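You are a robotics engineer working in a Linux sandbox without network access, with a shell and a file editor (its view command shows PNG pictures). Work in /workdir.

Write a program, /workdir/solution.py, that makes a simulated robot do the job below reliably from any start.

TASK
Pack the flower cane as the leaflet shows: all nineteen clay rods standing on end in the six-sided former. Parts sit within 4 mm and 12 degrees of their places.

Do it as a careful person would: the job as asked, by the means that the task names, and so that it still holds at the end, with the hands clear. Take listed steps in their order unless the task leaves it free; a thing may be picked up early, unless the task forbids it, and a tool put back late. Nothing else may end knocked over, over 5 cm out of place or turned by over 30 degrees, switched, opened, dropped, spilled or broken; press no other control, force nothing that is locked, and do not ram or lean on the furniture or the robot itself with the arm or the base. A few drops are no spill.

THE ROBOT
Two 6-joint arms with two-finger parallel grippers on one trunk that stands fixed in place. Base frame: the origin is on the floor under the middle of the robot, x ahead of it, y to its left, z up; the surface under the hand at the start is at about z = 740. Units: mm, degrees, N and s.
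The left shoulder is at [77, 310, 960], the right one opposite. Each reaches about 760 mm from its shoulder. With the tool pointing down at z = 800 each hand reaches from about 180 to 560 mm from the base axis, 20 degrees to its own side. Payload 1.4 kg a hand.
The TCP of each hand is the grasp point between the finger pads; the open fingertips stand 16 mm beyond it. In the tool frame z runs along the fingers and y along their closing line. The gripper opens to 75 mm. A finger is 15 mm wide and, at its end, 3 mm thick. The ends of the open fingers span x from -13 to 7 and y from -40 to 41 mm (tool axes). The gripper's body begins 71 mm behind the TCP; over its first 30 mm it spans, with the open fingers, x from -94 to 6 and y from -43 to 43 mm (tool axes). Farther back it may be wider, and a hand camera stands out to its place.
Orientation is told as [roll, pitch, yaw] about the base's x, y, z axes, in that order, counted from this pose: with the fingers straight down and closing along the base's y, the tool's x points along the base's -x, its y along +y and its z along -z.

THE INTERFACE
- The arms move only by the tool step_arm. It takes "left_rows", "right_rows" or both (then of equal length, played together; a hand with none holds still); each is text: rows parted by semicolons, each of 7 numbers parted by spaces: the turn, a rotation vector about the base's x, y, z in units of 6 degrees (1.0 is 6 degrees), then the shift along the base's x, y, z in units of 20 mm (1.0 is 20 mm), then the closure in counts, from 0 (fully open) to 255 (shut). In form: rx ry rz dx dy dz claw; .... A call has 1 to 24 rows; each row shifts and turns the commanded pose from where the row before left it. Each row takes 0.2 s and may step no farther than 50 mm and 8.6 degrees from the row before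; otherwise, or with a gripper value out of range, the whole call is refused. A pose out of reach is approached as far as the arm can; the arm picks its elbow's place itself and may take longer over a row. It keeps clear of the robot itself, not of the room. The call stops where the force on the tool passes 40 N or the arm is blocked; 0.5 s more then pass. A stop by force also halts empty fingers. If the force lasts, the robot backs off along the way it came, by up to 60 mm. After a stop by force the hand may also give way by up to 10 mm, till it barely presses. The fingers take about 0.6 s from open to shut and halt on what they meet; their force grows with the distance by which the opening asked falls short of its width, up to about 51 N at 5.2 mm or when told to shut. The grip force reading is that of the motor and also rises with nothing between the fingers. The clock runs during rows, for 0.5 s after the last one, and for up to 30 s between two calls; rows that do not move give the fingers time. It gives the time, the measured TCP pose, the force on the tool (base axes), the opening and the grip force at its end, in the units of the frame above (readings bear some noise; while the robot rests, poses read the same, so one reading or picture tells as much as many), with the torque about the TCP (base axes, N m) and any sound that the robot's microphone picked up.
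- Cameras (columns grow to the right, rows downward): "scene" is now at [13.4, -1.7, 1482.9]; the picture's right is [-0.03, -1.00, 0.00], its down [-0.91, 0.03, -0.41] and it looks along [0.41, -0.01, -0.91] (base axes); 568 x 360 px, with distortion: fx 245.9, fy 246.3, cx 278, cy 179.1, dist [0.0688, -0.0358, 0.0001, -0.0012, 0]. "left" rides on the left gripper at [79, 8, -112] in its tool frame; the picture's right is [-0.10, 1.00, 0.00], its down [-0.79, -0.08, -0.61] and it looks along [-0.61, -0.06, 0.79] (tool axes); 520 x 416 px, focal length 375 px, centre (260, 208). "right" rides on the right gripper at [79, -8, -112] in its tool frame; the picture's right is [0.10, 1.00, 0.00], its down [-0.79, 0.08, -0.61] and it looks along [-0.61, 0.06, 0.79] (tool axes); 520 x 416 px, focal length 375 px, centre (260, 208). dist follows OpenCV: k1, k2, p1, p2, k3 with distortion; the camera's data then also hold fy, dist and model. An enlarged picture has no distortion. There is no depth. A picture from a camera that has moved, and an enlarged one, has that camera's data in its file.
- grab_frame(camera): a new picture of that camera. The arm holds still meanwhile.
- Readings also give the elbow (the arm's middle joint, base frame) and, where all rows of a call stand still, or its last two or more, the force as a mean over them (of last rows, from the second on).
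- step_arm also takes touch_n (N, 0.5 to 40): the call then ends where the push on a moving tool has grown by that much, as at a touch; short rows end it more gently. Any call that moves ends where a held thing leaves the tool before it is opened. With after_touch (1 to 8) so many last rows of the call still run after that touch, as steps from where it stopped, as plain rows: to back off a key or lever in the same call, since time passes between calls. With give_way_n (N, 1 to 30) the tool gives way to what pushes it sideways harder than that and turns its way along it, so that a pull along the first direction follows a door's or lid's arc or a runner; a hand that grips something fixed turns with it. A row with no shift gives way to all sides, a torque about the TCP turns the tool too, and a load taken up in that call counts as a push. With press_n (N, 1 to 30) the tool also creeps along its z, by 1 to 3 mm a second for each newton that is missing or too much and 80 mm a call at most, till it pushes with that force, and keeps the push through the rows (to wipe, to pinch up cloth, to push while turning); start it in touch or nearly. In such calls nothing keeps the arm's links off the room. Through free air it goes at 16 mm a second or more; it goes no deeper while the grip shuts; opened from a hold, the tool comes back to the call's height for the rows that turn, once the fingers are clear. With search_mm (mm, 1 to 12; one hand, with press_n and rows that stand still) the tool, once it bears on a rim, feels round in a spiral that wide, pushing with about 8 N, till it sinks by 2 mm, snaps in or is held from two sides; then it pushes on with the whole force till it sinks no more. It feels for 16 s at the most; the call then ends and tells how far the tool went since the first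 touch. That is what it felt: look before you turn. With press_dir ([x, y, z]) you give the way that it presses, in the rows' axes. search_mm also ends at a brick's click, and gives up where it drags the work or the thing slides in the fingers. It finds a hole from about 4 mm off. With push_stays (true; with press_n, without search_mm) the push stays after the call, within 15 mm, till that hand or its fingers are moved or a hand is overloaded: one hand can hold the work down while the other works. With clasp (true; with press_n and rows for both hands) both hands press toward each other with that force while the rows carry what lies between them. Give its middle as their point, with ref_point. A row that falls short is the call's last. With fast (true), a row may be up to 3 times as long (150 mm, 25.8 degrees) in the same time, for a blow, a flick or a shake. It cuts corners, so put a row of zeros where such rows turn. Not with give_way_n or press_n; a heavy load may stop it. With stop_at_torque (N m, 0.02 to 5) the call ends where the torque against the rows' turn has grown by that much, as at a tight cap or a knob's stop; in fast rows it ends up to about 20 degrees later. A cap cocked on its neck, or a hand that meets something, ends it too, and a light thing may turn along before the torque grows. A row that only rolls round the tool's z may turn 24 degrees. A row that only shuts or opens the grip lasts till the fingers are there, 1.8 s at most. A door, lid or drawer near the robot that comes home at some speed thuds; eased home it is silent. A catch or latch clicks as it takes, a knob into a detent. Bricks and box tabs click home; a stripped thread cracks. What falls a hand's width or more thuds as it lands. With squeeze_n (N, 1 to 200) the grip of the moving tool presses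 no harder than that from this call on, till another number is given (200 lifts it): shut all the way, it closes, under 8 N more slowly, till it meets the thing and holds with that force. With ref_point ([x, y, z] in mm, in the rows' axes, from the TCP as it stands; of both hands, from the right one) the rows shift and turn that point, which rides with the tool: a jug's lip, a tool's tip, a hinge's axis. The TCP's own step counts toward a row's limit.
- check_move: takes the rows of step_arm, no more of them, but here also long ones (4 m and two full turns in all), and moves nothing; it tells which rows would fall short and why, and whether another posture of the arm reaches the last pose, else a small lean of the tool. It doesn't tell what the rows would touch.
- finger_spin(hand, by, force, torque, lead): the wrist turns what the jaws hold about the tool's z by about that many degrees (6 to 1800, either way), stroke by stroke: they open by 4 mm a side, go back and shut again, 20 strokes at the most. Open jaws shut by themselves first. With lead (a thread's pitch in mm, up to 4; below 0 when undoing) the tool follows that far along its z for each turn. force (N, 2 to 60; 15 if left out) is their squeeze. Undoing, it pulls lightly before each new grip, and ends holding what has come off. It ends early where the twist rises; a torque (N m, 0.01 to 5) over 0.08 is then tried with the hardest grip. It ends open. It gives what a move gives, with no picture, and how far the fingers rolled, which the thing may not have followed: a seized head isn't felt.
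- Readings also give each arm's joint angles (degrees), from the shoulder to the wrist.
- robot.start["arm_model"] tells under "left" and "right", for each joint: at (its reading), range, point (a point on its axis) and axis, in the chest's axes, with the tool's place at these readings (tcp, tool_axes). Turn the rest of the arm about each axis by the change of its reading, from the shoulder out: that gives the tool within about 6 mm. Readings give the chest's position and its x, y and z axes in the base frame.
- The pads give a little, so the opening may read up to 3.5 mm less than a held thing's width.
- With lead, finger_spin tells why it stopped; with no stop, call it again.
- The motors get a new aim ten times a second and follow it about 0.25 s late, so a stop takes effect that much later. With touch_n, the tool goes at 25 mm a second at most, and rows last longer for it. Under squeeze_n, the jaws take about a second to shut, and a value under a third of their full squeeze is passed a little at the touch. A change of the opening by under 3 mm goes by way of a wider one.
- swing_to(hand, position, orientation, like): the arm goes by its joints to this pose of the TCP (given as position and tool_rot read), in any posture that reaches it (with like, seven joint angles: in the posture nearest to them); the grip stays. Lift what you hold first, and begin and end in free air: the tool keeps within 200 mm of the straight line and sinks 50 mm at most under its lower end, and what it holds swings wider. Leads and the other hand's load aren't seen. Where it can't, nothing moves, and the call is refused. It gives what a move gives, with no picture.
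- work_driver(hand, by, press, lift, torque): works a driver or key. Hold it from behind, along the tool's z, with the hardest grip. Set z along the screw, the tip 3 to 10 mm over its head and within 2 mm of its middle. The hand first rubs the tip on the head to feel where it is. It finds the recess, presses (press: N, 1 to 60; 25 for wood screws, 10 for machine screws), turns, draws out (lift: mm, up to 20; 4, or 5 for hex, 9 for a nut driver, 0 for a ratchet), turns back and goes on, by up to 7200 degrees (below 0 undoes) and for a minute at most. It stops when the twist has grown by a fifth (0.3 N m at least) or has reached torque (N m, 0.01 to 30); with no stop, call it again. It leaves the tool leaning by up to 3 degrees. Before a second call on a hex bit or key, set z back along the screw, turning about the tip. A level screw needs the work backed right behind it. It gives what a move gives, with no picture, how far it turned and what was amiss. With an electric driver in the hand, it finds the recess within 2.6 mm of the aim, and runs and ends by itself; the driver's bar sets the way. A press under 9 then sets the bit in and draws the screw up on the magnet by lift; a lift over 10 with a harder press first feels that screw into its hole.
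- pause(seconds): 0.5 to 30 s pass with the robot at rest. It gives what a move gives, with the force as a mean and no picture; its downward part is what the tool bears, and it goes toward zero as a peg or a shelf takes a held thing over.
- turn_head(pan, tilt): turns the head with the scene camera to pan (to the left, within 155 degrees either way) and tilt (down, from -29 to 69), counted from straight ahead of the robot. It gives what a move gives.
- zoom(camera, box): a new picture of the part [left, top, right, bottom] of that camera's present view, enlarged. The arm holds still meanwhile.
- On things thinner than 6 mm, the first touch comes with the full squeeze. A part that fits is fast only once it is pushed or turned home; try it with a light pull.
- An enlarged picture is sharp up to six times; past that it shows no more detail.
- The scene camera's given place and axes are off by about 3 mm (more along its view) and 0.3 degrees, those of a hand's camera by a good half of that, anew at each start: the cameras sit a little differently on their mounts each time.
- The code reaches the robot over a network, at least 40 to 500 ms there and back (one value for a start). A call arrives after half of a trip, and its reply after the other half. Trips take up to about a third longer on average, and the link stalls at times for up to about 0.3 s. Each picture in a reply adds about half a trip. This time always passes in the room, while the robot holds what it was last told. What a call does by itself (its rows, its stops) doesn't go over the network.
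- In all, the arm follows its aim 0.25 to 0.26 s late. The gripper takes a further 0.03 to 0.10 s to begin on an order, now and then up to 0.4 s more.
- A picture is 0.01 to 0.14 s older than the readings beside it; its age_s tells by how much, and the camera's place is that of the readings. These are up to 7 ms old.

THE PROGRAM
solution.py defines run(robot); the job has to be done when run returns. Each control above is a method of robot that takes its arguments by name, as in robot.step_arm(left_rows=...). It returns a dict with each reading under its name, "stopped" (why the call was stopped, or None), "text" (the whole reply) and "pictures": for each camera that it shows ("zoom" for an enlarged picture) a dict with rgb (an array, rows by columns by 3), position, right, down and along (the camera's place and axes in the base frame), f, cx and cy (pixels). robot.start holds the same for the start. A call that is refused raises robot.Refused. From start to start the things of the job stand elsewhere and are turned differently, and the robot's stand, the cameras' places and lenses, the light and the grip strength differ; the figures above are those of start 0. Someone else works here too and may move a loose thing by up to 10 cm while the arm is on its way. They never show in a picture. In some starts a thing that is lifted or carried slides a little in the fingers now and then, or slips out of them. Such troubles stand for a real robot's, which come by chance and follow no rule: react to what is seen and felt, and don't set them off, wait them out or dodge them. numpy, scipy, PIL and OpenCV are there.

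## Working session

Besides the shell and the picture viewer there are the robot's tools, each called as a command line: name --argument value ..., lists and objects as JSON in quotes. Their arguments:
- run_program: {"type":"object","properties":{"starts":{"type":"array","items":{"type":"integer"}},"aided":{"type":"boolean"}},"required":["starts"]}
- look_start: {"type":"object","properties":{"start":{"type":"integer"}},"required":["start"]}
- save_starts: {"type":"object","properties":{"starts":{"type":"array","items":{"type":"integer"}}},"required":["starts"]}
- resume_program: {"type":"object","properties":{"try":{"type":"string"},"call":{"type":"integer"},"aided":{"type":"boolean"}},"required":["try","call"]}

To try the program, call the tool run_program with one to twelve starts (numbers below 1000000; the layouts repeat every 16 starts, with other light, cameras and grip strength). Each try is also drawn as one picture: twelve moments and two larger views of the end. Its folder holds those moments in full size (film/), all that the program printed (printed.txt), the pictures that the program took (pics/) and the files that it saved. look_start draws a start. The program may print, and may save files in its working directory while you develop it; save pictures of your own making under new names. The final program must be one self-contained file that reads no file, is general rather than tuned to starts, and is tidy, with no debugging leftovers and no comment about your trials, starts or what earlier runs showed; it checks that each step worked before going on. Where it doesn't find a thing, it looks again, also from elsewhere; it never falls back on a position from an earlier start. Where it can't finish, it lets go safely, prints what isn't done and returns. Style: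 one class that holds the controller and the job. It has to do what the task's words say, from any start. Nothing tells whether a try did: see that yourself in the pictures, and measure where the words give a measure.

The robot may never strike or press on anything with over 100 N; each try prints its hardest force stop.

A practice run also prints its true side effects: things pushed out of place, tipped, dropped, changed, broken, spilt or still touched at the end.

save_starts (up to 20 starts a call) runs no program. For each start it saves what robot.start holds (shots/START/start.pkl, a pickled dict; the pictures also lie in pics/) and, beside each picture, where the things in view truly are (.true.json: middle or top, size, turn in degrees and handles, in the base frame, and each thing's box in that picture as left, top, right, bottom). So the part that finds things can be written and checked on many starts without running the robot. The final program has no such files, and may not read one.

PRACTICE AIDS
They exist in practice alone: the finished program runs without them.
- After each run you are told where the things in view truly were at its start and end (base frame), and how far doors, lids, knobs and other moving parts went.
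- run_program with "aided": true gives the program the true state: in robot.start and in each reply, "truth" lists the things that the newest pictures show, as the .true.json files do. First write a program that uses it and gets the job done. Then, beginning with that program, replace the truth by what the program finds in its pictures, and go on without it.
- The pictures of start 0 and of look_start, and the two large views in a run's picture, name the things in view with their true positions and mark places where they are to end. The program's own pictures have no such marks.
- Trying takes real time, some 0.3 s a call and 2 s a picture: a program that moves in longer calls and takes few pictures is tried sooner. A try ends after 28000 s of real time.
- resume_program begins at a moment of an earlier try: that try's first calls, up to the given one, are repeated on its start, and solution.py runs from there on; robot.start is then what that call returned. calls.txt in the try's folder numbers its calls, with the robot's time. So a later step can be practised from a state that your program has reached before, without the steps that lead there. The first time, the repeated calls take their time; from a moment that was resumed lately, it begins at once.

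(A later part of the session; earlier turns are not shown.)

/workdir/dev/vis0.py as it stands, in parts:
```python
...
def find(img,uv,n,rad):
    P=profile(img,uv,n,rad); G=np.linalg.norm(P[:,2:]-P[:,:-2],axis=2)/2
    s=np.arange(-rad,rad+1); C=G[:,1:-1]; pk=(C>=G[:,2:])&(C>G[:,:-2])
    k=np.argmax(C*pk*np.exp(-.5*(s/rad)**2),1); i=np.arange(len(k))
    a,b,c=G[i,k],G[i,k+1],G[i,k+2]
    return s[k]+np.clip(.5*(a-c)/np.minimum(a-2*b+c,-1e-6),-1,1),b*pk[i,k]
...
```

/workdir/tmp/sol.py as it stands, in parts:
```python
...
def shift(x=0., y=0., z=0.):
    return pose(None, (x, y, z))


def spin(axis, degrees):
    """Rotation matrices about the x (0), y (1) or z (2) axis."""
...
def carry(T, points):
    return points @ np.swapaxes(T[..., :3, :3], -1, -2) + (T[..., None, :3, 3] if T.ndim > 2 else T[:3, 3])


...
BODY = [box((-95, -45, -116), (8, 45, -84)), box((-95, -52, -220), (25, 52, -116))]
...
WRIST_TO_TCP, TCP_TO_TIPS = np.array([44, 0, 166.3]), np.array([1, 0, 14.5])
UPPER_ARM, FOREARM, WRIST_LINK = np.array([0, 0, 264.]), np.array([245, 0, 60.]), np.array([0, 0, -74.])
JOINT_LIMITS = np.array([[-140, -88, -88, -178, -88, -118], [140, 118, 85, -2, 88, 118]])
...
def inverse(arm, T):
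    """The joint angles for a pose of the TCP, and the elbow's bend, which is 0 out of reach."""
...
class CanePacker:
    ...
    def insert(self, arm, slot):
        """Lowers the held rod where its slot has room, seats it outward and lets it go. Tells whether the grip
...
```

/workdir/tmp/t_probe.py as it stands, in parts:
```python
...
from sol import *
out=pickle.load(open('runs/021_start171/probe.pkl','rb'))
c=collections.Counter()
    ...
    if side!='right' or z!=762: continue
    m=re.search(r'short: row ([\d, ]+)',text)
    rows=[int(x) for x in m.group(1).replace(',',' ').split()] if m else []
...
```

```bash
cd /workdir && cat > tmp/t_probe2.py <<'EOF'
import pickle,re,sys,collections
sys.path.insert(0,'tmp')
from sol import *
out=pickle.load(open('runs/021_start171/probe.pkl','rb'))
B=[]
for side,y,z,yaw,tilt,poses,text in out:
    m=re.search(r'short: row ([\d, ]+)',text)
    rows=[int(x) for x in m.group(1).replace(',',' ').split()] if m else []
    sign=1 if side=='left' else -1
    arm=Record(shoulder=np.array([60.,300*sign,960]))
    q,b=inverse(arm,poses)
    ok=(q>JOINT_LIMITS[0]).all(1)&(q<JOINT_LIMITS[1]).all(1)&(b>5)
    s=''.join(('#' if ok[i] else 'x') if i+2 in rows else ('.' if ok[i] else '?') for i in range(23))
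    k=s.find('..#')
    if k<0: continue
    T=poses[k+2]
    cam=carry(T,np.array([79,8*sign,-112.])); wrist=carry(T,-WRIST_TO_TCP); 
    R1=spin(2,q[k+2,0]); R2,R3,R4=(R1@spin(1,a) for a in np.cumsum(q[k+2,1:4])); p2=arm.shoulder+20*R1[:,0]; p3=p2+R2@UPPER_ARM; p4=p3+R3@FOREARM
    body=carry(T@shift(*TCP_TO_TIPS),np.vstack(BODY)); 
    B.append((side,y,z,yaw,tilt,T[0,3],cam,wrist,p4,p3,body[body[:,0].argmin()]))
np.set_printoptions(precision=0,suppress=True)
for b in B:
    if b[2]==762 and b[1] in(-120,40,200) or b[1]==-40: print(b[0][0],*b[1:5],round(b[5]),'cam',b[6],'wr',b[7],'p4',b[8],'el',b[9],'body',b[10])
pickle.dump(B,open('tmp/B.pkl','wb'))
EOF
python tmp/t_probe2.py
```

```text
r -120 762 -110 -20 206 cam [187. -94. 908.] wr [ 238. -218.  917.] p4 [ 236. -219.  990.] el [ 135. -266. 1217.] body [ 160. -152.  880.]
r -120 762 -110 5 216 cam [179. -39. 881.] wr [ 226. -147.  946.] p4 [ 227. -146. 1020.] el [ 113. -251. 1219.] body [152. -96. 979.]
r -120 762 -75 -20 185 cam [ 151. -109.  908.] wr [ 265. -181.  917.] p4 [ 274. -175.  990.] el [ 161. -241. 1206.] body [ 163. -172.  880.]
r -120 762 -75 5 204 cam [127. -75. 881.] wr [ 228. -137.  946.] p4 [ 227. -138. 1020.] el [ 115. -247. 1218.] body [ 138. -136.  979.]
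r -120 762 -75 40 293 cam [181. -44. 809.] wr [234. -72. 929.] p4 [ 233.  -74. 1003.] el [ 137. -198. 1201.] body [139. -69. 914.]
r -120 762 -40 5 168 cam [  79. -127.  881.] wr [ 197. -120.  946.] p4 [ 195. -123. 1020.] el [ 101. -246. 1220.] body [ 123. -171.  979.]
r -120 762 -40 40 315 cam [ 183. -126.  809.] wr [ 242. -119.  929.] p4 [ 216. -145.  993.] el [ 128. -233. 1213.] body [ 163. -170.  914.]
r -120 762 0 -20 185 cam [ 162. -145.  908.] wr [261. -54. 917.] p4 [276. -35. 986.] el [ 170. -165. 1174.] body [160. -70. 880.]
r -120 762 0 5 204 cam [ 140. -182.  881.] wr [ 226. -102.  946.] p4 [ 222. -106. 1020.] el [ 119. -230. 1214.] body [ 137. -108.  979.]
r -120 762 0 40 281 cam [ 184. -216.  809.] wr [ 225. -172.  929.] p4 [ 187. -201.  986.] el [ 112. -259. 1220.] body [ 131. -181.  914.]
r -120 762 40 -20 217 cam [ 218. -151.  908.] wr [235. -18. 917.] p4 [248.   3. 987.] el [ 156. -146. 1169.] body [168. -94. 880.]
r -120 762 40 5 216 cam [ 207. -209.  881.] wr [221. -91. 946.] p4 [ 218.  -96. 1020.] el [ 119. -224. 1213.] body [ 157. -154.  979.]
r -120 762 40 40 226 cam [ 210. -260.  809.] wr [ 213. -200.  929.] p4 [ 182. -221.  993.] el [  94. -278. 1223.] body [ 147. -268.  914.]
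r -120 762 75 -20 262 cam [ 284. -144.  908.] wr [221. -25. 917.] p4 [229. -12. 989.] el [ 145. -155. 1179.] body [149.   9. 936.]
r -120 762 75 5 252 cam [ 296. -198.  881.] wr [240. -94. 946.] p4 [ 238.  -96. 1020.] el [ 129. -221. 1210.] body [170. -64. 886.]
r -120 762 75 40 220 cam [ 281. -245.  809.] wr [ 250. -195.  929.] p4 [ 245. -197. 1003.] el [ 129. -262. 1217.] body [ 167. -121.  887.]
r -120 762 110 -20 283 cam [ 318. -128.  908.] wr [198. -67. 917.] p4 [198. -67. 991.] el [ 127. -188. 1200.] body [120. -81. 936.]
r -120 762 110 5 264 cam [ 344. -158.  881.] wr [ 239. -105.  946.] p4 [ 240. -104. 1020.] el [ 129. -225. 1211.] body [ 165. -122.  886.]
r -40 762 -110 -20 207 cam [182. -18. 908.] wr [ 256. -130.  917.] p4 [ 252. -134.  990.] el [ 151. -221. 1204.] body [167. -80. 880.]
r -40 762 -110 5 216 cam [165.  33. 881.] wr [230. -65. 946.] p4 [ 232.  -63. 1020.] el [ 131. -203. 1204.] body [149. -28. 979.]
r -40 762 -75 -20 173 cam [137. -34. 908.] wr [262. -84. 917.] p4 [268. -78. 990.] el [ 163. -191. 1190.] body [160. -94. 880.]
r -40 762 -75 5 192 cam [108.  -9. 881.] wr [218. -52. 946.] p4 [ 218.  -53. 1020.] el [ 125. -198. 1204.] body [130. -68. 979.]
r -40 762 -75 40 304 cam [181.  13. 809.] wr [238.  -5. 929.] p4 [ 235.  -11. 1003.] el [ 143. -162. 1183.] body [145. -19. 914.]
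r -40 762 -40 -20 162 cam [128. -53. 908.] wr [259. -22. 917.] p4 [269.  -7. 988.] el [ 166. -151. 1168.] body [163.  14. 880.]
r -40 762 -40 5 180 cam [ 94. -63. 881.] wr [209. -35. 946.] p4 [ 207.  -39. 1020.] el [ 121. -191. 1202.] body [128.   4. 979.]
r -40 762 -40 40 316 cam [186. -72. 809.] wr [243. -54. 929.] p4 [220. -85. 993.] el [ 136. -198. 1201.] body [157. -16. 914.]
r -40 762 0 -20 196 cam [179. -68. 908.] wr [259.  39. 917.] p4 [272.  61. 986.] el [ 169. -114. 1137.] body [163.   6. 880.]
r -40 762 0 5 216 cam [ 165. -113.  881.] wr [235. -18. 946.] p4 [ 231.  -23. 1020.] el [ 135. -179. 1194.] body [148. -40. 979.]
r -40 762 0 40 258 cam [ 179. -153.  809.] wr [ 211. -102.  929.] p4 [ 182. -140.  986.] el [ 116. -226. 1214.] body [ 121. -129.  914.]
r -40 762 40 -20 216 cam [224. -70. 908.] wr [216.  64. 917.] p4 [226.  86. 987.] el [ 146. -101. 1136.] body [164. -24. 880.]
r -40 762 40 5 216 cam [ 224. -129.  881.] wr [216. -11. 946.] p4 [ 213.  -16. 1020.] el [ 127. -176. 1195.] body [164. -84. 979.]
r -40 762 40 40 216 cam [ 223. -181.  809.] wr [ 216. -122.  929.] p4 [ 190. -152.  992.] el [ 114. -238. 1217.] body [ 163. -200.  914.]
r -40 762 75 -20 273 cam [300. -60. 908.] wr [217.  46. 917.] p4 [222.  58. 989.] el [ 143. -117. 1152.] body [139.  66. 936.]
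r -40 762 75 5 252 cam [ 309. -108.  881.] wr [235. -16. 946.] p4 [ 234.  -18. 1020.] el [ 137. -175. 1192.] body [161.  -0. 886.]
r -40 762 75 40 221 cam [ 303. -151.  809.] wr [ 263. -107.  929.] p4 [ 256. -114. 1003.] el [ 146. -218. 1205.] body [168. -50. 887.]
r -40 762 110 -20 282 cam [319. -43. 908.] wr [190.  -4. 917.] p4 [190.  -5. 990.] el [ 124. -154. 1184.] body [116. -32. 936.]
r -40 762 110 5 264 cam [350. -63. 881.] wr [237. -30. 946.] p4 [ 238.  -29. 1020.] el [ 138. -181. 1194.] body [167. -52. 854.]
r -40 830 -110 -20 195 cam [170. -18. 976.] wr [ 244. -130.  985.] p4 [ 239. -134. 1058.] el [  98. -265. 1222.] body [155. -80. 948.]
r -40 830 -110 5 204 cam [153.  33. 949.] wr [ 218.  -65. 1014.] p4 [ 220.  -63. 1088.] el [  99. -241. 1219.] body [ 137.  -28. 1047.]
r -40 830 -75 -20 185 cam [149. -34. 976.] wr [274. -84. 985.] p4 [ 280.  -78. 1058.] el [ 138. -222. 1208.] body [172. -94. 948.]
r -40 830 -75 5 180 cam [ 96.  -9. 949.] wr [ 206.  -52. 1014.] p4 [ 206.  -53. 1088.] el [  96. -239. 1219.] body [ 118.  -68. 1047.]
r -40 830 -75 40 196 cam [ 73.  13. 877.] wr [130.  -5. 997.] p4 [ 133.    7. 1070.] el [  84. -197. 1210.] body [ 37. -19. 982.]
r -40 830 -40 -20 174 cam [140. -53. 976.] wr [271. -22. 985.] p4 [ 282.   -7. 1056.] el [ 152. -178. 1188.] body [175.  14. 948.]
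r -40 830 -40 5 168 cam [ 82. -63. 949.] wr [ 197.  -35. 1014.] p4 [ 195.  -39. 1088.] el [  96. -231. 1218.] body [ 116.    4. 1047.]
r -40 830 -40 40 184 cam [ 54. -72. 877.] wr [111. -54. 997.] p4 [ 107.  -75. 1068.] el [  66. -270. 1224.] body [ 25. -16. 982.]
r -40 830 0 -20 196 cam [179. -68. 976.] wr [259.  39. 985.] p4 [ 272.   61. 1054.] el [ 156. -136. 1162.] body [163.   6. 948.]
r -40 830 0 5 192 cam [ 141. -113.  949.] wr [ 211.  -18. 1014.] p4 [ 208.  -23. 1088.] el [ 105. -216. 1213.] body [ 124.  -40. 1047.]
r -40 830 0 40 210 cam [ 131. -153.  877.] wr [ 163. -102.  997.] p4 [ 141. -144. 1055.] el [  54. -311. 1222.] body [  73. -129.  982.]
r -40 830 40 -20 204 cam [212. -70. 976.] wr [204.  64. 985.] p4 [ 213.   86. 1055.] el [ 129. -125. 1164.] body [152. -24. 948.]
r -40 830 40 5 204 cam [ 212. -129.  949.] wr [ 204.  -11. 1014.] p4 [ 202.  -16. 1088.] el [ 104. -212. 1212.] body [ 152.  -84. 1047.]
r -40 830 40 40 204 cam [ 211. -181.  877.] wr [ 204. -122.  997.] p4 [ 178. -153. 1059.] el [  58. -303. 1223.] body [ 151. -200.  982.]
r -40 830 75 -20 237 cam [264. -60. 976.] wr [181.  46. 985.] p4 [ 186.   60. 1057.] el [ 114. -147. 1182.] body [ 103.   66. 1004.]
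r -40 830 75 5 204 cam [ 261. -108.  949.] wr [ 187.  -16. 1014.] p4 [ 186.  -19. 1088.] el [  97. -218. 1215.] body [113.  -0. 954.]
r -40 830 75 40 197 cam [ 279. -151.  877.] wr [ 239. -107.  997.] p4 [ 230. -117. 1070.] el [  93. -264. 1222.] body [144. -50. 955.]
r -40 830 110 -20 234 cam [271. -43. 976.] wr [142.  -4. 985.] p4 [ 143.   -2. 1058.] el [  89. -197. 1209.] body [  68.  -32. 1004.]
r -40 830 110 5 192 cam [278. -63. 949.] wr [ 165.  -30. 1014.] p4 [ 165.  -30. 1088.] el [  87. -231. 1218.] body [ 95. -52. 922.]
r 40 762 -110 -20 196 cam [168.  59. 908.] wr [255. -43. 917.] p4 [250. -49. 990.] el [ 154. -175. 1186.] body [160.  -4. 880.]
r 40 762 -110 5 216 cam [156. 106. 881.] wr [234.  17. 946.] p4 [ 235.   19. 1020.] el [ 141. -153. 1179.] body [148.  44. 979.]
r 40 762 -75 -20 174 cam [137.  42. 908.] wr [267.   8. 917.] p4 [271.  14. 990.] el [ 167. -141. 1160.] body [167. -14. 880.]
r 40 762 -75 5 180 cam [ 93.  60. 881.] wr [208.  31. 946.] p4 [ 207.   30. 1020.] el [ 128. -148. 1180.] body [122.   4. 979.]
r 40 762 -75 40 316 cam [187.  76. 809.] wr [246.  65. 929.] p4 [ 242.   56. 1003.] el [ 150. -123. 1154.] body [155.  40. 914.]
r 40 762 -40 -20 174 cam [142.  24. 908.] wr [268.  71. 917.] p4 [277.  87. 988.] el [ 172. -100. 1121.] body [168.  94. 880.]
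r 40 762 -40 5 180 cam [ 98.   6. 881.] wr [208.  49. 946.] p4 [ 206.   45. 1020.] el [ 128. -139. 1174.] body [123.  77. 979.]
r 40 762 -40 40 304 cam [180.  -9. 809.] wr [234.  16. 929.] p4 [215. -17. 993.] el [ 136. -161. 1185.] body [143.  43. 914.]
r 40 762 0 -20 207 cam [194.  10. 908.] wr [261. 127. 917.] p4 [271. 150. 986.] el [ 170.  -65. 1071.] body [169.  82. 880.]
r 40 762 0 5 216 cam [175. -39. 881.] wr [232.  64. 946.] p4 [ 229.   59. 1020.] el [ 141. -129. 1163.] body [148.  31. 979.]
r 40 762 0 40 247 cam [182. -83. 809.] wr [208. -29. 929.] p4 [185. -70. 986.] el [ 121. -187. 1201.] body [121. -67. 914.]
r 40 762 40 -20 227 cam [240.  11. 908.] wr [215. 143. 917.] p4 [223. 165. 987.] el [ 145.  -58. 1077.] body [156. 197. 936.]
r 40 762 40 5 228 cam [247. -47. 881.] wr [224.  69. 946.] p4 [ 222.   64. 1020.] el [ 137. -126. 1162.] body [166. 117. 886.]
r 40 762 40 40 217 cam [241. -99. 809.] wr [226. -41. 929.] p4 [204. -75. 992.] el [ 129. -193. 1201.] body [165.  32. 912.]
r 40 762 75 -20 272 cam [302.  23. 908.] wr [206. 117. 917.] p4 [210. 129. 989.] el [ 138.  -78. 1113.] body [127. 127. 936.]
r 40 762 75 5 264 cam [329. -20. 881.] wr [245.  62. 946.] p4 [ 243.   60. 1020.] el [ 148. -128. 1159.] body [169.  68. 886.]
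r 40 762 75 40 222 cam [316. -59. 809.] wr [271. -21. 929.] p4 [ 264.  -30. 1003.] el [ 157. -171. 1183.] body [170.  24. 887.]
r 40 762 110 -20 282 cam [319.  41. 908.] wr [187.  63. 917.] p4 [186.  60. 990.] el [ 124. -117. 1159.] body [116.  26. 936.]
r 40 762 110 5 252 cam [340.  28. 881.] wr [224.  46. 946.] p4 [ 224.   48. 1020.] el [ 137. -136. 1169.] body [157.  16. 854.]
r 200 762 -110 -20 196 cam [165. 215. 908.] wr [267. 128. 917.] p4 [264. 121. 990.] el [ 165.  -82. 1103.] body [168. 151. 880.]
r 200 762 -110 5 204 cam [134. 256. 881.] wr [225. 180. 946.] p4 [ 226.  182. 1020.] el [ 145.  -52. 1065.] body [136. 193. 979.]
r 200 762 -75 5 192 cam [103. 206. 881.] wr [221. 196. 946.] p4 [ 220.  195. 1020.] el [ 143.  -44. 1047.] body [141. 155. 979.]
r 200 762 -40 40 292 cam [177. 130. 809.] wr [227. 164. 929.] p4 [214. 128. 993.] el [ 139.  -80. 1115.] body [133. 176. 914.]
r 200 762 0 40 225 cam [179.  68. 809.] wr [195. 125. 929.] p4 [181.  80. 986.] el [ 122. -104. 1148.] body [116.  74. 914.]
r 200 762 40 40 218 cam [263.  67. 809.] wr [239. 122. 929.] p4 [223.  84. 991.] el [ 143. -104. 1140.] body [167. 184. 912.]
r 200 762 75 40 211 cam [319. 118. 809.] wr [268. 149. 929.] p4 [ 262.  136. 1002.] el [ 163.  -77. 1096.] body [161. 177. 887.]
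r 200 762 110 -20 282 cam [318. 206. 908.] wr [184. 207. 917.] p4 [183. 202. 990.] el [ 124.  -37. 1043.] body [120. 159. 936.]
l -40 762 -110 -20 282 cam [319. -41. 908.] wr [187. -63. 917.] p4 [186. -60. 990.] el [ 124.  117. 1159.] body [116. -26. 936.]
l -40 762 -110 5 252 cam [340. -28. 881.] wr [224. -46. 946.] p4 [ 224.  -48. 1020.] el [ 137.  136. 1169.] body [157. -16. 854.]
l -40 762 -75 -20 272 cam [302. -23. 908.] wr [ 206. -117.  917.] p4 [ 210. -129.  989.] el [ 138.   78. 1113.] body [ 127. -127.  936.]
l -40 762 -75 5 264 cam [329.  20. 881.] wr [245. -62. 946.] p4 [ 243.  -60. 1020.] el [ 148.  128. 1159.] body [169. -68. 886.]
l -40 762 -75 40 222 cam [316.  59. 809.] wr [271.  21. 929.] p4 [ 264.   30. 1003.] el [ 157.  171. 1183.] body [170. -24. 887.]
l -40 762 -40 -20 227 cam [240. -11. 908.] wr [ 215. -143.  917.] p4 [ 223. -165.  987.] el [ 145.   58. 1077.] body [ 156. -197.  936.]
l -40 762 -40 5 228 cam [247.  47. 881.] wr [224. -69. 946.] p4 [ 222.  -64. 1020.] el [ 137.  126. 1162.] body [ 166. -117.  886.]
l -40 762 -40 40 217 cam [241.  99. 809.] wr [226.  41. 929.] p4 [204.  75. 992.] el [ 129.  193. 1201.] body [165. -32. 912.]
l -40 762 0 -20 207 cam [194. -10. 908.] wr [ 261. -127.  917.] p4 [ 271. -150.  986.] el [ 170.   65. 1071.] body [169. -82. 880.]
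l -40 762 0 5 216 cam [175.  39. 881.] wr [232. -64. 946.] p4 [ 229.  -59. 1020.] el [ 141.  129. 1163.] body [148. -31. 979.]
l -40 762 0 40 247 cam [182.  83. 809.] wr [208.  29. 929.] p4 [185.  70. 986.] el [ 121.  187. 1201.] body [121.  67. 914.]
l -40 762 40 -20 174 cam [142. -24. 908.] wr [268. -71. 917.] p4 [277. -87. 988.] el [ 172.  100. 1121.] body [168. -94. 880.]
l -40 762 40 5 180 cam [ 98.  -6. 881.] wr [208. -49. 946.] p4 [ 206.  -45. 1020.] el [ 128.  139. 1174.] body [123. -77. 979.]
l -40 762 40 40 304 cam [180.   9. 809.] wr [234. -16. 929.] p4 [215.  17. 993.] el [ 136.  161. 1185.] body [143. -43. 914.]
l -40 762 75 -20 174 cam [137. -42. 908.] wr [267.  -8. 917.] p4 [271. -14. 990.] el [ 167.  141. 1160.] body [167.  14. 880.]
l -40 762 75 5 180 cam [ 93. -60. 881.] wr [208. -31. 946.] p4 [ 207.  -30. 1020.] el [ 128.  148. 1180.] body [122.  -4. 979.]
l -40 762 75 40 316 cam [187. -76. 809.] wr [246. -65. 929.] p4 [ 242.  -56. 1003.] el [ 150.  123. 1154.] body [155. -40. 914.]
l -40 762 110 -20 196 cam [168. -59. 908.] wr [255.  43. 917.] p4 [250.  49. 990.] el [ 154.  175. 1186.] body [160.   4. 880.]
l -40 762 110 5 216 cam [ 156. -106.  881.] wr [234. -17. 946.] p4 [ 235.  -19. 1020.] el [ 141.  153. 1179.] body [148. -44. 979.]
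l -40 830 -110 -20 234 cam [271. -41. 976.] wr [139. -63. 985.] p4 [ 139.  -64. 1059.] el [  93.  149. 1187.] body [  68.  -26. 1004.]
l -40 830 -110 5 192 cam [280. -28. 949.] wr [ 164.  -46. 1014.] p4 [ 164.  -47. 1088.] el [  99.  171. 1198.] body [ 97. -16. 922.]
l -40 830 -110 40 176 cam [307. -16. 877.] wr [248. -22. 997.] p4 [ 257.  -37. 1069.] el [ 143.  158. 1181.] body [140.  -0. 955.]
l -40 830 -75 -20 236 cam [266. -23. 976.] wr [ 170. -117.  985.] p4 [ 174. -131. 1057.] el [ 113.   98. 1144.] body [  91. -127. 1004.]
l -40 830 -75 5 204 cam [269.  20. 949.] wr [ 185.  -62. 1014.] p4 [ 183.  -59. 1088.] el [ 108.  159. 1190.] body [109. -68. 954.]
l -40 830 -75 40 198 cam [292.  59. 877.] wr [247.  21. 997.] p4 [ 239.   33. 1070.] el [ 121.  208. 1208.] body [146. -24. 955.]
l -40 830 -40 -20 215 cam [228. -11. 976.] wr [ 203. -143.  985.] p4 [ 210. -165. 1055.] el [ 134.   70. 1104.] body [ 144. -197. 1004.]
l -40 830 -40 5 204 cam [223.  47. 949.] wr [ 200.  -69. 1014.] p4 [ 198.  -64. 1088.] el [ 116.  154. 1186.] body [ 142. -117.  954.]
l -40 830 -40 40 205 cam [229.  99. 877.] wr [214.  41. 997.] p4 [ 193.   76. 1059.] el [  94.  243. 1220.] body [153. -32. 980.]
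l -40 830 0 5 204 cam [163.  39. 949.] wr [ 220.  -64. 1014.] p4 [ 217.  -59. 1088.] el [ 124.  155. 1185.] body [ 136.  -31. 1047.]
l -40 830 0 40 211 cam [146.  83. 877.] wr [172.  29. 997.] p4 [ 154.   72. 1055.] el [  82.  247. 1221.] body [ 85.  67. 982.]
l -40 830 40 -20 174 cam [142. -24. 976.] wr [268. -71. 985.] p4 [ 277.  -87. 1056.] el [ 162.  119. 1146.] body [168. -94. 948.]
l -40 830 40 5 180 cam [ 98.  -6. 949.] wr [ 208.  -49. 1014.] p4 [ 206.  -45. 1088.] el [ 117.  167. 1193.] body [ 123.  -77. 1047.]
l -40 830 40 40 196 cam [ 72.   9. 877.] wr [126. -16. 997.] p4 [ 120.   11. 1066.] el [  79.  211. 1214.] body [ 35. -43. 982.]
l -40 830 75 -20 174 cam [137. -42. 976.] wr [267.  -8. 985.] p4 [ 271.  -14. 1058.] el [ 149.  167. 1184.] body [167.  14. 948.]
l -40 830 75 5 180 cam [ 93. -60. 949.] wr [ 208.  -31. 1014.] p4 [ 207.  -30. 1088.] el [ 115.  177. 1198.] body [ 122.   -4. 1047.]
l -40 830 75 40 196 cam [ 67. -76. 877.] wr [126. -65. 997.] p4 [ 128.  -73. 1071.] el [  88.  147. 1187.] body [ 35. -40. 982.]
l -40 830 110 -20 196 cam [168. -59. 976.] wr [255.  43. 985.] p4 [ 250.   49. 1058.] el [ 128.  211. 1207.] body [160.   4. 948.]
l -40 830 110 5 192 cam [ 132. -106.  949.] wr [ 210.  -17. 1014.] p4 [ 211.  -20. 1088.] el [ 115.  184. 1201.] body [ 124.  -44. 1047.]
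```

```bash
cd /workdir && cat > tmp/t_probe3.py <<'EOF'
import pickle,re,sys,collections
sys.path.insert(0,'tmp')
from sol import *
out=pickle.load(open('runs/021_start171/probe.pkl','rb'))
P=[];L=[];M=[]
for side,y,z,yaw,tilt,poses,text in out:
    m=re.search(r'short: row ([\d, ]+)',text)
    rows=[int(x) for x in m.group(1).replace(',',' ').split()] if m else []
    sign=1 if side=='left' else -1
    arm=Record(shoulder=np.array([60.,300*sign,960]))
    q,b=inverse(arm,poses)
    ok=(q>JOINT_LIMITS[0]).all(1)&(q<JOINT_LIMITS[1]).all(1)&(b>5)
    s=''.join(('#' if ok[i] else 'x') if i+2 in rows else ('.' if ok[i] else '?') for i in range(23))
    k=s.find('..#')
    if k<0: continue
    for i in range(23):
        if s[i]=='.' or i==k+2: P.append(poses[i]@shift(*TCP_TO_TIPS)); L.append(s[i]=='#'); M.append((side,y,z,yaw,tilt))
P=np.array(P);L=np.array(L)
pts=np.array([(0,0,0),(79,0,-126),(-95,40,-86),(-95,-40,-86),(0,55,-86),(0,-55,-86)],float)
W=carry(P,pts)
for Z0 in (820,840,860,880,900,940):
    room=np.maximum(W[...,0]-0,W[...,2]-Z0+200).min(1)
    print(Z0,'blocked: pct',np.percentile(room[L],[5,25,50,75,95,100]).round(),'free below 205: %.2f'%(room[~L]<205).mean())
room=W[...,0].min(1)
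print('all pts',np.percentile(room[L],[5,25,50,75,95,100]).round())
for i in np.flatnonzero(L):
    r=np.maximum(W[i,:,0],W[i,:,2]-880+200).min()
    if r>200: print(M[i],r.round(),W[i].round()[[0,1,2,3]].tolist())
import json,glob
for f in sorted(glob.glob('shots/*/pics/*scene*.true.json'))[:20]:
    t=json.load(open(f)); t=t if isinstance(t,list) else t.get('things',t)
    xs=[x['centre'][0] for x in t if 'rod' in x['name']]
    print(f.split('/')[1],min(xs),max(xs),end=' | ')
EOF
python tmp/t_probe3.py
```

```text
820 blocked: pct [180. 192. 210. 210. 236. 252.] free below 205: 0.04
840 blocked: pct [170. 188. 192. 204. 228. 238.] free below 205: 0.08
860 blocked: pct [168. 180. 188. 204. 218. 218.] free below 205: 0.11
880 blocked: pct [163. 168. 180. 196. 204. 209.] free below 205: 0.22
900 blocked: pct [159. 168. 176. 189. 204. 204.] free below 205: 0.23
940 blocked: pct [136. 156. 168. 176. 184. 192.] free below 205: 0.29
all pts [ 78. 125. 152. 167. 178. 189.]
('right', -120, 830, -110, 5) 204.0 [[204.0, -120.0, 830.0], [174.0, -35.0, 949.0], [271.0, -189.0, 924.0], [195.0, -215.0, 924.0]]
('right', -120, 830, 40, 5) 204.0 [[204.0, -120.0, 830.0], [187.0, -208.0, 949.0], [181.0, -27.0, 924.0], [259.0, -42.0, 924.0]]
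('right', -120, 830, 75, 5) 204.0 [[204.0, -120.0, 830.0], [241.0, -202.0, 949.0], [132.0, -57.0, 924.0], [205.0, -24.0, 924.0]]
('right', -120, 830, 75, 40) 204.0 [[204.0, -120.0, 830.0], [262.0, -249.0, 876.0], [160.0, -121.0, 957.0], [233.0, -88.0, 957.0]]
('right', -120, 830, 110, 5) 204.0 [[204.0, -120.0, 830.0], [281.0, -166.0, 949.0], [109.0, -110.0, 924.0], [150.0, -41.0, 924.0]]
('right', -40, 762, 75, 40) 202.0 [[216.0, -40.0, 762.0], [297.0, -156.0, 808.0], [173.0, -48.0, 889.0], [239.0, -3.0, 889.0]]
('right', -40, 830, -110, 5) 204.0 [[204.0, -40.0, 830.0], [159.0, 38.0, 949.0], [282.0, -96.0, 924.0], [213.0, -136.0, 924.0]]
('right', -40, 830, 40, 5) 204.0 [[204.0, -40.0, 830.0], [204.0, -130.0, 949.0], [164.0, 47.0, 924.0], [244.0, 47.0, 924.0]]
('right', -40, 830, 40, 40) 203.0 [[204.0, -40.0, 830.0], [203.0, -182.0, 876.0], [164.0, -22.0, 957.0], [244.0, -23.0, 957.0]]
('right', -40, 830, 75, 5) 204.0 [[204.0, -40.0, 830.0], [255.0, -114.0, 949.0], [121.0, 9.0, 924.0], [187.0, 54.0, 924.0]]
('right', 40, 762, 75, 40) 209.0 [[216.0, 40.0, 762.0], [311.0, -65.0, 808.0], [175.0, 26.0, 889.0], [234.0, 80.0, 889.0]]
('right', 40, 830, 0, 5) 204.0 [[204.0, 40.0, 830.0], [155.0, -35.0, 949.0], [218.0, 135.0, 924.0], [285.0, 91.0, 924.0]]
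('right', 40, 830, 40, 5) 204.0 [[204.0, 40.0, 830.0], [215.0, -49.0, 949.0], [154.0, 122.0, 924.0], [233.0, 131.0, 924.0]]
('right', 40, 830, 40, 40) 204.0 [[204.0, 40.0, 830.0], [221.0, -100.0, 876.0], [162.0, 52.0, 957.0], [242.0, 62.0, 957.0]]
('right', 40, 830, 75, 5) 204.0 [[204.0, 40.0, 830.0], [264.0, -27.0, 949.0], [116.0, 78.0, 924.0], [175.0, 131.0, 924.0]]
('right', 120, 762, 75, 40) 204.0 [[204.0, 120.0, 762.0], [308.0, 24.0, 808.0], [164.0, 102.0, 889.0], [218.0, 161.0, 889.0]]
('right', 120, 830, 0, 5) 204.0 [[204.0, 120.0, 830.0], [162.0, 41.0, 949.0], [209.0, 216.0, 924.0], [280.0, 179.0, 924.0]]
('right', 120, 830, 40, 5) 204.0 [[204.0, 120.0, 830.0], [223.0, 32.0, 949.0], [146.0, 197.0, 924.0], [224.0, 214.0, 924.0]]
('right', 120, 830, 40, 40) 204.0 [[204.0, 120.0, 830.0], [234.0, -18.0, 876.0], [161.0, 129.0, 957.0], [239.0, 146.0, 957.0]]
('right', 120, 830, 75, 5) 204.0 [[204.0, 120.0, 830.0], [270.0, 59.0, 949.0], [113.0, 150.0, 924.0], [167.0, 208.0, 924.0]]
('right', 200, 762, 75, 40) 204.0 [[204.0, 200.0, 762.0], [314.0, 111.0, 808.0], [165.0, 180.0, 889.0], [215.0, 242.0, 889.0]]
('right', 200, 830, 40, 40) 204.0 [[204.0, 200.0, 830.0], [244.0, 64.0, 876.0], [161.0, 206.0, 957.0], [238.0, 228.0, 957.0]]
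('right', 280, 830, 40, 40) 204.0 [[204.0, 280.0, 830.0], [251.0, 146.0, 876.0], [160.0, 283.0, 957.0], [236.0, 310.0, 957.0]]
('left', -40, 762, -75, 40) 209.0 [[216.0, -40.0, 762.0], [311.0, 65.0, 808.0], [234.0, -80.0, 889.0], [175.0, -26.0, 889.0]]
('left', -40, 830, -75, 5) 204.0 [[204.0, -40.0, 830.0], [264.0, 27.0, 949.0], [175.0, -131.0, 924.0], [116.0, -78.0, 924.0]]
('left', -40, 830, -40, 5) 204.0 [[204.0, -40.0, 830.0], [215.0, 49.0, 949.0], [233.0, -131.0, 924.0], [154.0, -122.0, 924.0]]
('left', -40, 830, -40, 40) 204.0 [[204.0, -40.0, 830.0], [221.0, 100.0, 876.0], [242.0, -62.0, 957.0], [162.0, -52.0, 957.0]]
('left', -40, 830, 0, 5) 204.0 [[204.0, -40.0, 830.0], [155.0, 35.0, 949.0], [285.0, -91.0, 924.0], [218.0, -135.0, 924.0]]
('left', -200, 762, -75, 40) 204.0 [[204.0, -200.0, 762.0], [314.0, -111.0, 808.0], [215.0, -242.0, 889.0], [165.0, -180.0, 889.0]]
('left', -200, 830, -40, 40) 204.0 [[204.0, -200.0, 830.0], [244.0, -64.0, 876.0], [238.0, -228.0, 957.0], [161.0, -206.0, 957.0]]
0 361.0 598.0 | 1 361.0 587.0 | 10 415.0 594.0 | 11 314.0 513.0 | 12 258.0 548.0 | 13 380.0 617.0 | 14 326.0 556.0 | 15 337.0 521.0 | 2 242.0 503.0 | 3 383.0 598.0 | 4 312.0 486.0 | 5 261.0 487.0 | 6 356.0 537.0 | 7 329.0 514.0 | 8 356.0 592.0 | 9 378.0 579.0 | 
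```

```bash
cd /workdir && cat tmp/t_rel.py; python tmp/t_rel.py 020
```

```text
import sys,glob,re
exec(open('tmp/sol.py').read())
for f in sorted(glob.glob('runs/%s*/log.pkl'%sys.argv[1])):
    st,calls,mv,sn=pickle.load(open(f,'rb'));S=[(n,pickle.loads(s)) for n,s in sn];print(f)
    txt=open(f[:-7]+'printed.txt').read()
    for m in re.finditer(r'^(\d+) \d+   release (\[.*?\]).*?placed (\w+) (-?\d+) (\[.*?\]) \d+ (\[.*?\])',txt,re.M|re.S):
        n=int(m[1])
        if m[3] in('filler','centre'):continue
        s=[s for k,s in S if k<n][-1];arm=[a for a in s['arms'] if a.held][0];g=invert(arm.held.pose)
        front=-g[:3,0];P=lambda x:np.array(x.strip('[]').split(),float)
        tips=g[:3,3];fh=unit(front*[1,1,0])
        print('  %d %s %4s %s front %4.0f tilt %3.0f padoff %.1f depth %.1f rel'%(n,m[3],m[4],arm.side[0],np.degrees(np.arctan2(front[1],front[0])),np.degrees(np.arcsin(front[2])),tips@fh,17-tips[2]),P(m[2])[:3],'moved',(P(m[6])-P(m[2]))[:2],'sup %.2f'%P(m[5]).max())
runs/020_start101/log.pkl
  258 leaf   60 r front  -90 tilt  10 padoff -0.3 depth 8.3 rel [ 0.29 -0.33 12.09] moved [0.01 0.06] sup 0.84
  287 leaf  -60 r front   90 tilt   5 padoff 0.6 depth 7.7 rel [ 0.26  0.27 10.11] moved [-1.77 -0.72] sup 0.28
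  338 leaf    0 r front   89 tilt  10 padoff -0.6 depth 7.1 rel [ 0.48  0.22 10.03] moved [-0.95  0.61] sup 0.82
  367 leaf -120 l front   90 tilt  45 padoff 5.2 depth 5.2 rel [ 0.59 -0.04  9.89] moved [ 0.02 -0.02] sup 0.91
  395 leaf  180 l front   91 tilt  40 padoff 3.4 depth 5.8 rel [ 0.49 -0.57 11.03] moved [-0.2 -0.2] sup 0.96
  445 leaf  120 r front  -90 tilt   5 padoff 0.2 depth 7.5 rel [ 0.25 -0.79  9.01] moved [-0.41 -0.1 ] sup 0.97
  471 petal   90 r front  -90 tilt   3 padoff -0.4 depth 9.3 rel [ 1.01  0.33 11.21] moved [-0.13 -0.03] sup 0.92
  497 petal   30 r front   90 tilt  -0 padoff -3.4 depth 7.9 rel [0.94 1.16 8.77] moved [-0.37 -0.36] sup 0.84
  522 petal  -30 r front   90 tilt  10 padoff 0.0 depth 7.2 rel [0.63 0.49 8.93] moved [-0.35  0.22] sup 0.61
  549 petal  -90 r front  153 tilt  19 padoff 1.5 depth 6.3 rel [1.57 0.36 9.27] moved [0.1  0.21] sup 0.19
  586 petal -150 r front  152 tilt  25 padoff 3.1 depth 6.6 rel [ 1.79 -0.3  11.48] moved [0.13 0.03] sup 0.79
  611 petal  150 r front  152 tilt  30 padoff 3.7 depth 6.3 rel [ 1.1   0.49 11.01] moved [0.8 0.1] sup 0.34
runs/020_start162/log.pkl
  216 leaf    0 r front   90 tilt  15 padoff 0.3 depth 7.5 rel [ 0.25 -0.66 11.49] moved [-1.22 -0.39] sup 0.98
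  243 leaf   60 r front   90 tilt -19 padoff -5.9 depth 6.4 rel [ 0.59 -0.14 10.54] moved [-0.68 -0.13] sup 0.85
  267 leaf  -60 r front   90 tilt  10 padoff -0.2 depth 7.7 rel [ 0.65  0.24 10.57] moved [-0.56 -0.29] sup 0.82
  294 leaf -120 l front   90 tilt  40 padoff 3.5 depth 4.7 rel [ 0.64  0.42 10.96] moved [-3.01 -0.34] sup 0.86
  339 leaf  120 r front  -90 tilt  15 padoff 2.1 depth 6.4 rel [0.09 0.75 9.11] moved [-1.2  -0.15] sup 0.90
  374 leaf  180 l front   90 tilt  35 padoff 4.4 depth 5.7 rel [-0.1  -0.81 11.59] moved [-0.38  0.65] sup 1.00
  402 petal   90 r front  -90 tilt   3 padoff -0.4 depth 9.5 rel [ 0.94  0.15 12.27] moved [-0.14  0.19] sup 0.88
  428 petal  150 r front -152 tilt  19 padoff 2.7 depth 5.7 rel [1.35 0.23 9.72] moved [0.31 0.37] sup 0.93
  477 petal   30 r front   90 tilt   0 padoff -1.8 depth 8.3 rel [ 1.05  0.76 10.07] moved [-2.59 -0.04] sup 0.25
  543 petal  -30 r front   90 tilt  10 padoff 0.1 depth 7.1 rel [ 1.14  0.2  10.62] moved [-0.47  0.19] sup 0.68
  567 petal  -90 r front  152 tilt  40 padoff 4.4 depth 4.7 rel [ 1.16  1.02 10.76] moved [-0.79 -0.27] sup 0.79
  598 petal -150 l front   90 tilt  35 padoff 3.2 depth 5.9 rel [ 1.25 -1.89 10.56] moved [-0.34  0.37] sup 0.85
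runs/020_start164/log.pkl
  251 leaf    0 l front   89 tilt -32 padoff -9.1 depth 5.4 rel [ 0.4   0.36 10.05] moved [-0.02 -0.53] sup 0.95
  276 leaf  180 l front   90 tilt  25 padoff 2.4 depth 5.4 rel [-0.12 -0.81  9.29] moved [-0.32 -0.3 ] sup 0.99
  301 leaf  -60 r front   89 tilt  30 padoff 2.2 depth 6.2 rel [ 0.87 -0.33 10.73] moved [-0.85  0.77] sup 0.90
  344 leaf   60 l front  -90 tilt  25 padoff 2.7 depth 5.6 rel [-0.02  0.63  8.27] moved [0.51 0.82] sup 0.92
  367 leaf -120 l front   90 tilt  30 padoff 1.8 depth 6.8 rel [-0.14  0.31 10.16] moved [-0.22 -0.46] sup 0.91
  394 leaf  120 r front  -90 tilt  30 padoff 2.7 depth 2.4 rel [0.56 0.2  5.96] moved [ 0.11 -0.03] sup 0.85
  417 petal  -30 r front   90 tilt  35 padoff 3.3 depth 5.0 rel [ 0.88 -0.75 10.17] moved [-1.5   0.35] sup 1.00
  464 petal   30 l front  -89 tilt  35 padoff 3.7 depth 5.4 rel [ 1.43  0.42 10.01] moved [ 0.06 -0.27] sup 0.73
  506 petal   90 l front  -90 tilt  24 padoff 1.8 depth 6.3 rel [ 1.45  0.86 10.58] moved [0.13 0.37] sup 0.75
  537 petal  -90 l front   91 tilt  33 padoff 3.7 depth 1.2 rel [ 0.5  -1.21  6.17] moved [-3.45 -0.17] sup 0.24
  586 petal -150 l front   91 tilt  25 padoff 2.2 depth 6.0 rel [ 0.16 -1.87  9.9 ] moved [-0.24  0.62] sup 0.72
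  628 petal  150 l front  152 tilt  24 padoff 2.3 depth 7.2 rel [ 1.1  -0.43 11.69] moved [-0.97  0.57] sup 0.83
runs/020_start171/log.pkl
  267 leaf   60 r front  -90 tilt  10 padoff -0.2 depth 7.9 rel [-0.16  0.68  9.63] moved [0.05 0.07] sup 0.85
  291 leaf  -60 r front   90 tilt   5 padoff -0.3 depth 10.1 rel [ 0.61 -0.27 12.7 ] moved [-1.51 -0.49] sup 0.85
  316 leaf    0 r front   90 tilt  10 padoff 0.8 depth 8.3 rel [-0.29  0.39 10.37] moved [ 0.01 -0.39] sup 0.82
```

```bash
cd /workdir && cat tmp/t_true.py; grep -n -E "release|placed|other|insert cost" runs/020_start101/printed.txt | cut -c1-170 | sed -n '/petal/,$p' | head -50
```

```text
import sys,glob
exec(open('tmp/sol.py').read())
def former_of(calls,F0):
    P=[]
    for c in calls:
        for t in c[2].get('truth') or []:
            if 'filler' in t['name'] and t['centre'][2]==765 and t['tilt']==0 and np.hypot(*(t['centre'][:2]-F0[:2,3]))<60:
                P.append((round((t['yaw']-heading(F0)-30)/60)%6,*(np.array(t['centre'][:2])-37.7*spin(2,t['yaw'])[:2,0]),(t['yaw']-heading(F0))%60-30))
    P=np.array(P);m=np.mean([P[P[:,0]==k][-50:].mean(0) for k in set(P[:,0])],0)
    return pose(spin(2,heading(F0)+m[3]),(m[1],m[2],FLOOR_Z))
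if __name__=='__main__':
  for f in sorted(glob.glob('runs/%s*/log.pkl'%sys.argv[1])):
    st,calls,mv,sn=pickle.load(open(f,'rb'));F=former_of(calls,pickle.loads(sn[-1][1])['former']);print(f,F[:2,3],heading(F))
    last={}
    for i,c in enumerate(calls):
        for t in c[2].get('truth') or []:
            if 'rod' not in t['name'] or np.hypot(*(t['centre'][:2]-F[:2,3]))>62 or t['centre'][2]>772: continue
            kind,pl=min((x for x in slot_poses() if x[0] in t['name']),key=lambda x:np.linalg.norm((F@x[1])[:2,3]-t['centre'][:2]))
            d=carry(invert(F@pl),np.array(t['centre'],float));yaw=0 if kind=='centre' else (t['yaw']-heading(F@pl)+180)%360-180
            key=(kind,round(heading(pl)));bad=np.linalg.norm(d)>2.3 or t['tilt']>2 or abs(yaw)>4
            s='%s %d %s yaw %d tilt %d'%(*key,d.round(1),yaw,t['tilt'])
            if s!=last.get(key,('',0))[0] and (bad or last.get(key,('',0))[1]) and not (kind=='filler' and t['centre'][2]>768): print('  ',i+1,s)
            last[key]=(s,bad and not (kind=='filler' and t['centre'][2]>768))
    print('  final max',max(np.linalg.norm(np.array(v[0].split('[')[1].split(']')[0].split(),float)) for v in last.values()).round(1),len(last))
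559:475 1044   placed petal 90 [0.92 0.92 0.38 0.26] 84 [ 0.88  0.3   0.66 -0.05 -0.1  -0.18]
569:485 1065 insert cost 0.2 drop 9.7 room 0.8 [-0.4  0.6] [2.  0.6]
591:497 1090   release [ 0.94  1.16  8.77 -0.23  0.45 -0.03] depth [7.89]
593:501 1096    other leaf 0 [0.91] 79 [ 0.38  0.17  0.18  0.42  0.11 -0.55]
594:501 1096   placed petal 30 [0.82 0.84 0.32 0.32] 86 [ 0.57  0.8  -0.09 -0.08 -0.07 -0.4 ]
604:512 1122 insert cost 0.2 drop 10.0 room 1.7 [-1.2 -0.6] [2. 0.]
622:522 1142   release [ 0.63  0.49  8.93 -0.17  0.11 -0.03] depth [8.17]
624:526 1148   placed petal -30 [0.6  0.61 0.23 0.21] 56 [ 0.28  0.71 -0.17 -0.15  0.28  0.19]
635:537 1174 insert cost 0.6 drop 9.8 room 1.4 [-2.4 -1.2] [2. 0.]
656:549 1196   release [ 1.57  0.36  9.27 -0.18 -0.05 -0.09] depth [8.12]
658:553 1202    other leaf -60 [0.95] 80 [ 0.73 -0.5   0.15  0.1  -0.03 -0.76]
659:553 1202   placed petal -90 [0.19 0.07 0.19 0.15] 14 [ 1.67  0.57  4.01  0.   -0.01 -1.03]
669:563 1226 insert cost 0.7 drop 10.2 room 1.6 [-1.  -0.2] [2. 0.]
685:573 1248 insert cost 1.0 drop 10.7 room 1.6 [-1.  -0.2] [2. 0.]
709:586 1273   release [ 1.79 -0.3  11.48 -0.13  0.12 -0.11] depth [8.89]
711:590 1279    other filler -150 [1.] 83 [ 1.34 -0.59  0.5  -0.01 -0.32 -0.25]
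712:590 1279   placed petal -150 [0.79 0.71 0.37 0.25] 55 [ 1.92 -0.27  0.81  0.29 -0.02 -0.58]
713:590 1279    other petal -90 [0.83] 58 [ 0.65  0.29  0.11  0.25 -0.46  7.1 ]
724:601 1305 insert cost 1.2 drop 10.9 room 0.8 [0.2 0.2] [2.  0.2]
742:611 1326   release [ 1.1   0.49 11.01 -0.31 -0.18  0.22] depth [9.07]
744:615 1332   placed petal 150 [0.34 0.19 0.28 0.19] 23 [ 1.9   0.59 -0.56 -0.    0.13  0.64]
745:615 1332    other petal -90 [0.97] 75 [-0.36 -0.39  0.64  0.37  0.1   8.78]
757:629 1371 insert cost 1.8 drop 9.8 room 1.1 [-0.8  0.4] [-0.8  0.4]
775:639 1392   release [-0.28  0.26  9.77  0.07  0.05 -0.19] depth [8.02]
777:643 1398    other petal 150 [0.57] 37 [ 1.38  1.63  0.39 -0.01 -0.31  7.22]
778:643 1398   placed centre 0 [0.62 0.24 0.14 0.18] 33 [ -1.79  -1.05  -0.11   0.19  -0.12 -30.22]
```

```bash
cd /workdir && python tmp/t_true.py 020 | head -90; ls runs/020_start101/ | grep -E "dbg_05(4[5-9]|5[0-4])"; ls runs/020_start164/ | grep -E "dbg_05(3[5-9]|4[0-2])"; cat tmp/mo.py
```

```text
runs/020_start101/log.pkl [ 464.7  -149.29] 5.240599620925934e-15
   392 filler 150 [-0.3 -3.1  0. ] yaw 0 tilt 0
   441 filler 150 [ 0.1 -1.7  0. ] yaw 0 tilt 0
   551 petal -90 [-6.5 -1.7  2. ] yaw 9 tilt 24
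   567 petal -90 [-6.5 -1.7  2. ] yaw 10 tilt 24
   570 petal -90 [-4.5 -1.7  2. ] yaw 12 tilt 18
   571 petal -90 [-4.5 -1.7  2. ] yaw 12 tilt 17
   572 petal -90 [-4.5 -0.7  2. ] yaw 12 tilt 17
   573 petal -90 [0.5 0.3 0. ] yaw 9 tilt 0
  final max 1.8 16
runs/020_start162/log.pkl [465.   -99.75] 7.632783294297951e-17
   479 petal 30 [-1.6 -1.8  0. ] yaw 2 tilt 0
   500 petal 30 [-1.6 -1.8  0. ] yaw 2 tilt 1
   502 petal 30 [-1.6 -1.8  0. ] yaw 2 tilt 0
   506 petal 30 [-1.1 -0.9  0. ] yaw 2 tilt 1
  final max 1.8 16
runs/020_start164/log.pkl [514.75   0.  ] 1.2698175844150228e-15
   219 filler 90 [-0.5 -0.2  3. ] yaw 0 tilt 0
   221 filler 90 [0.5 0.8 0. ] yaw 0 tilt 0
   393 leaf 120 [0.2 1.1 6. ] yaw 0 tilt 0
   396 leaf 120 [-0.3  0.2  0. ] yaw 0 tilt 0
   535 petal -90 [0.8 0.2 5. ] yaw 1 tilt 1
   539 petal -90 [-3.2 -1.8  0. ] yaw 14 tilt 0
   567 petal -90 [-2.2  0.2  0. ] yaw 13 tilt 0
   575 petal -90 [-2.2  0.2  0. ] yaw 12 tilt 0
   577 petal -90 [-1.2  0.2  0. ] yaw 12 tilt 0
   583 petal -90 [-0.2  1.2  0. ] yaw 11 tilt 0
   584 petal -90 [-0.2  1.2  0. ] yaw 9 tilt 0
   656 petal -90 [-0.2  1.2  0. ] yaw 8 tilt 0
   659 petal -90 [0.8 1.2 0. ] yaw 6 tilt 0
  final max 1.8 16
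runs/020_start171/log.pkl [ 464.5  -150.28] -0.2500000000000031
   57 filler -30 [0.9 0.7 3. ] yaw 0 tilt 0
   59 filler -30 [-0.4 -1.2  1. ] yaw 0 tilt 1
   222 filler 150 [-1.1  0.1  3. ] yaw 0 tilt 0
   224 filler 150 [-1.1  0.1  2. ] yaw 0 tilt 1
   226 filler 150 [-1.1  0.1  3. ] yaw 0 tilt 1
   227 filler 150 [-1.1  0.1  0. ] yaw 0 tilt 0
  final max 1.2 7
dbg_0546_158.jpg
dbg_0549_159.jpg
dbg_0553_160.jpg
dbg_0553_161.jpg
dbg_0537_156.jpg
dbg_0537_157.jpg
dbg_0541_158.jpg
dbg_0541_159.jpg
import sys
from PIL import Image
def mont(files,out,cols=2,scale=1.0):
    ims=[Image.open(f).convert('RGB') for f in files]
    w=max(i.width for i in ims);h=max(i.height for i in ims)
    rows=(len(ims)+cols-1)//cols
    M=Image.new('RGB',(w*cols,h*rows))
    for k,i in enumerate(ims): M.paste(i,((k%cols)*w,(k//cols)*h))
    if scale!=1: M=M.resize((int(M.width*scale),int(M.height*scale)),Image.LANCZOS)
    M.save(out)
if __name__=='__main__':
    mont(sys.argv[4:],sys.argv[1],int(sys.argv[2]),float(sys.argv[3]))
```

```bash
cd /workdir && python tmp/mo.py tmp/m1.png 3 1.0 runs/020_start101/dbg_0549_159.jpg runs/020_start101/dbg_0553_160.jpg runs/020_start101/dbg_0553_161.jpg runs/020_start164/dbg_0537_157.jpg runs/020_start164/dbg_0541_158.jpg runs/020_start164/dbg_0541_159.jpg; sed -n 545,556p runs/020_start101/calls.txt | cut -c1-250; sed -n 635,660p runs/020_start101/printed.txt | cut -c1-200
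```

```text
545 1189.6 s step_arm
546 1189.8 s grab_frame
547 1192.7 s step_arm
548 1196.0 s step_arm
549 1196.1 s grab_frame
550 1197.2 s step_arm
551 1198.5 s step_arm
552 1201.8 s step_arm
553 1202.0 s zoom
554 1209.2 s step_arm
555 1209.4 s grab_frame
556 1210.9 s swing_to
537 1174 insert cost 0.6 drop 9.8 room 1.4 [-2.4 -1.2] [2. 0.]
537 1174   travel 2 2.0 [30. 12.]
539 1178   still held 0.43 41 0.6 [-0.17 -0.19  0.01  0.   -0.17 -0.03]
540 1178   held 6 0.67 64 [ 0.22 -0.02 -0.25 -0.08  0.09 -0.07] gap 19.4
540 1178   former 1 15 0.82 829 [-0.48 -0.16 -0.42 -0.02  0.21 -0.11]
540 1178   steer 0 [-0.26 -0.78 -7.34  0.11  0.2  -0.08]
541 1183     glide [-0.17  0.81  0.49 -1.09  0.13  0.06] [ 0.75 -1.12  1.92 -2.21 -1.82 -1.62] miss [ 0.47  1.65  0.71  0.29 -0.28 -0.06]
542 1186     glide [ 0.06  0.    0.    0.    0.31 -0.1 ] [ 0.76 -0.    0.   -0.   -1.82 -1.62] miss [ 0.88 -0.48  0.83  0.14 -0.38 -0.03]
543 1186   still held 0.39 38 0.6 [-0.09  0.06 -0.08  0.21 -0.28  0.04]
544 1186   held 6 0.68 65 [-0.09  0.01  0.11  0.02 -0.1   0.02] gap 19.4
544 1186   former 1 5 0.84 834 [-0.22  0.   -0.08  0.03  0.03  0.03]
544 1186   steer 1 [ 0.59 -0.55  0.83  0.1  -0.28  0.01]
545 1190     glide [ 0.    0.95  1.3  -2.53  0.    0.  ] [ 0. -0. -0.  0.  0.  0.] miss [ 1.23 -0.66  0.92  0.1  -0.46  0.  ]
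546 1190   still held 0.46 39 0.6 [-0.18 -0.27  0.08 -0.02 -0.22  0.04]
546 1190   former 1 5 0.84 844 [ 0.14  0.23  0.01 -0.02 -0.01  0.04]
546 1190   entered [-1.38  0.12 -0.94 -0.22  0.42 -0.03]
547 1193     glide [ 0.    1.02  1.21 -2.7   0.    0.  ] [ 0. -0. -0.  0.  0.  0.] miss [ 0.54 -0.19  0.54  0.07  0.11  0.04]
548 1196     glide [-0.74  0.37  0.54 -0.82  0.27  0.76] [ 0.69 -1.01  1.82 -2.24 -1.78 -1.57] miss [ 0.21 -0.06  0.74  0.18 -0.04  0.16]
549 1196   still held 0.48 29 0.7 [-0.15 -0.11 -0.01  0.15 -0.22 -0.  ]
549 1196   former 1 7 0.77 706 [-0.29 -0.18 -0.06  0.13 -0.   -0.08]
549 1196   steer 0 [ 0.43 -0.36  0.65  0.18  0.05  0.09]
549 1196   release [ 1.57  0.36  9.27 -0.18 -0.05 -0.09] depth [8.12]
553 1202   former 1 17 0.7 764 [ 0.38 -0.01  0.34 -0.1   0.03 -0.01]
553 1202    other leaf -60 [0.95] 80 [ 0.73 -0.5   0.15  0.1  -0.03 -0.76]
553 1202   placed petal -90 [0.19 0.07 0.19 0.15] 14 [ 1.67  0.57  4.01  0.   -0.01 -1.03]
553 1202 plan petal -150 right [346.97 138.57 763.  ] cost 1.9 width 19.9 True tilt 25
```

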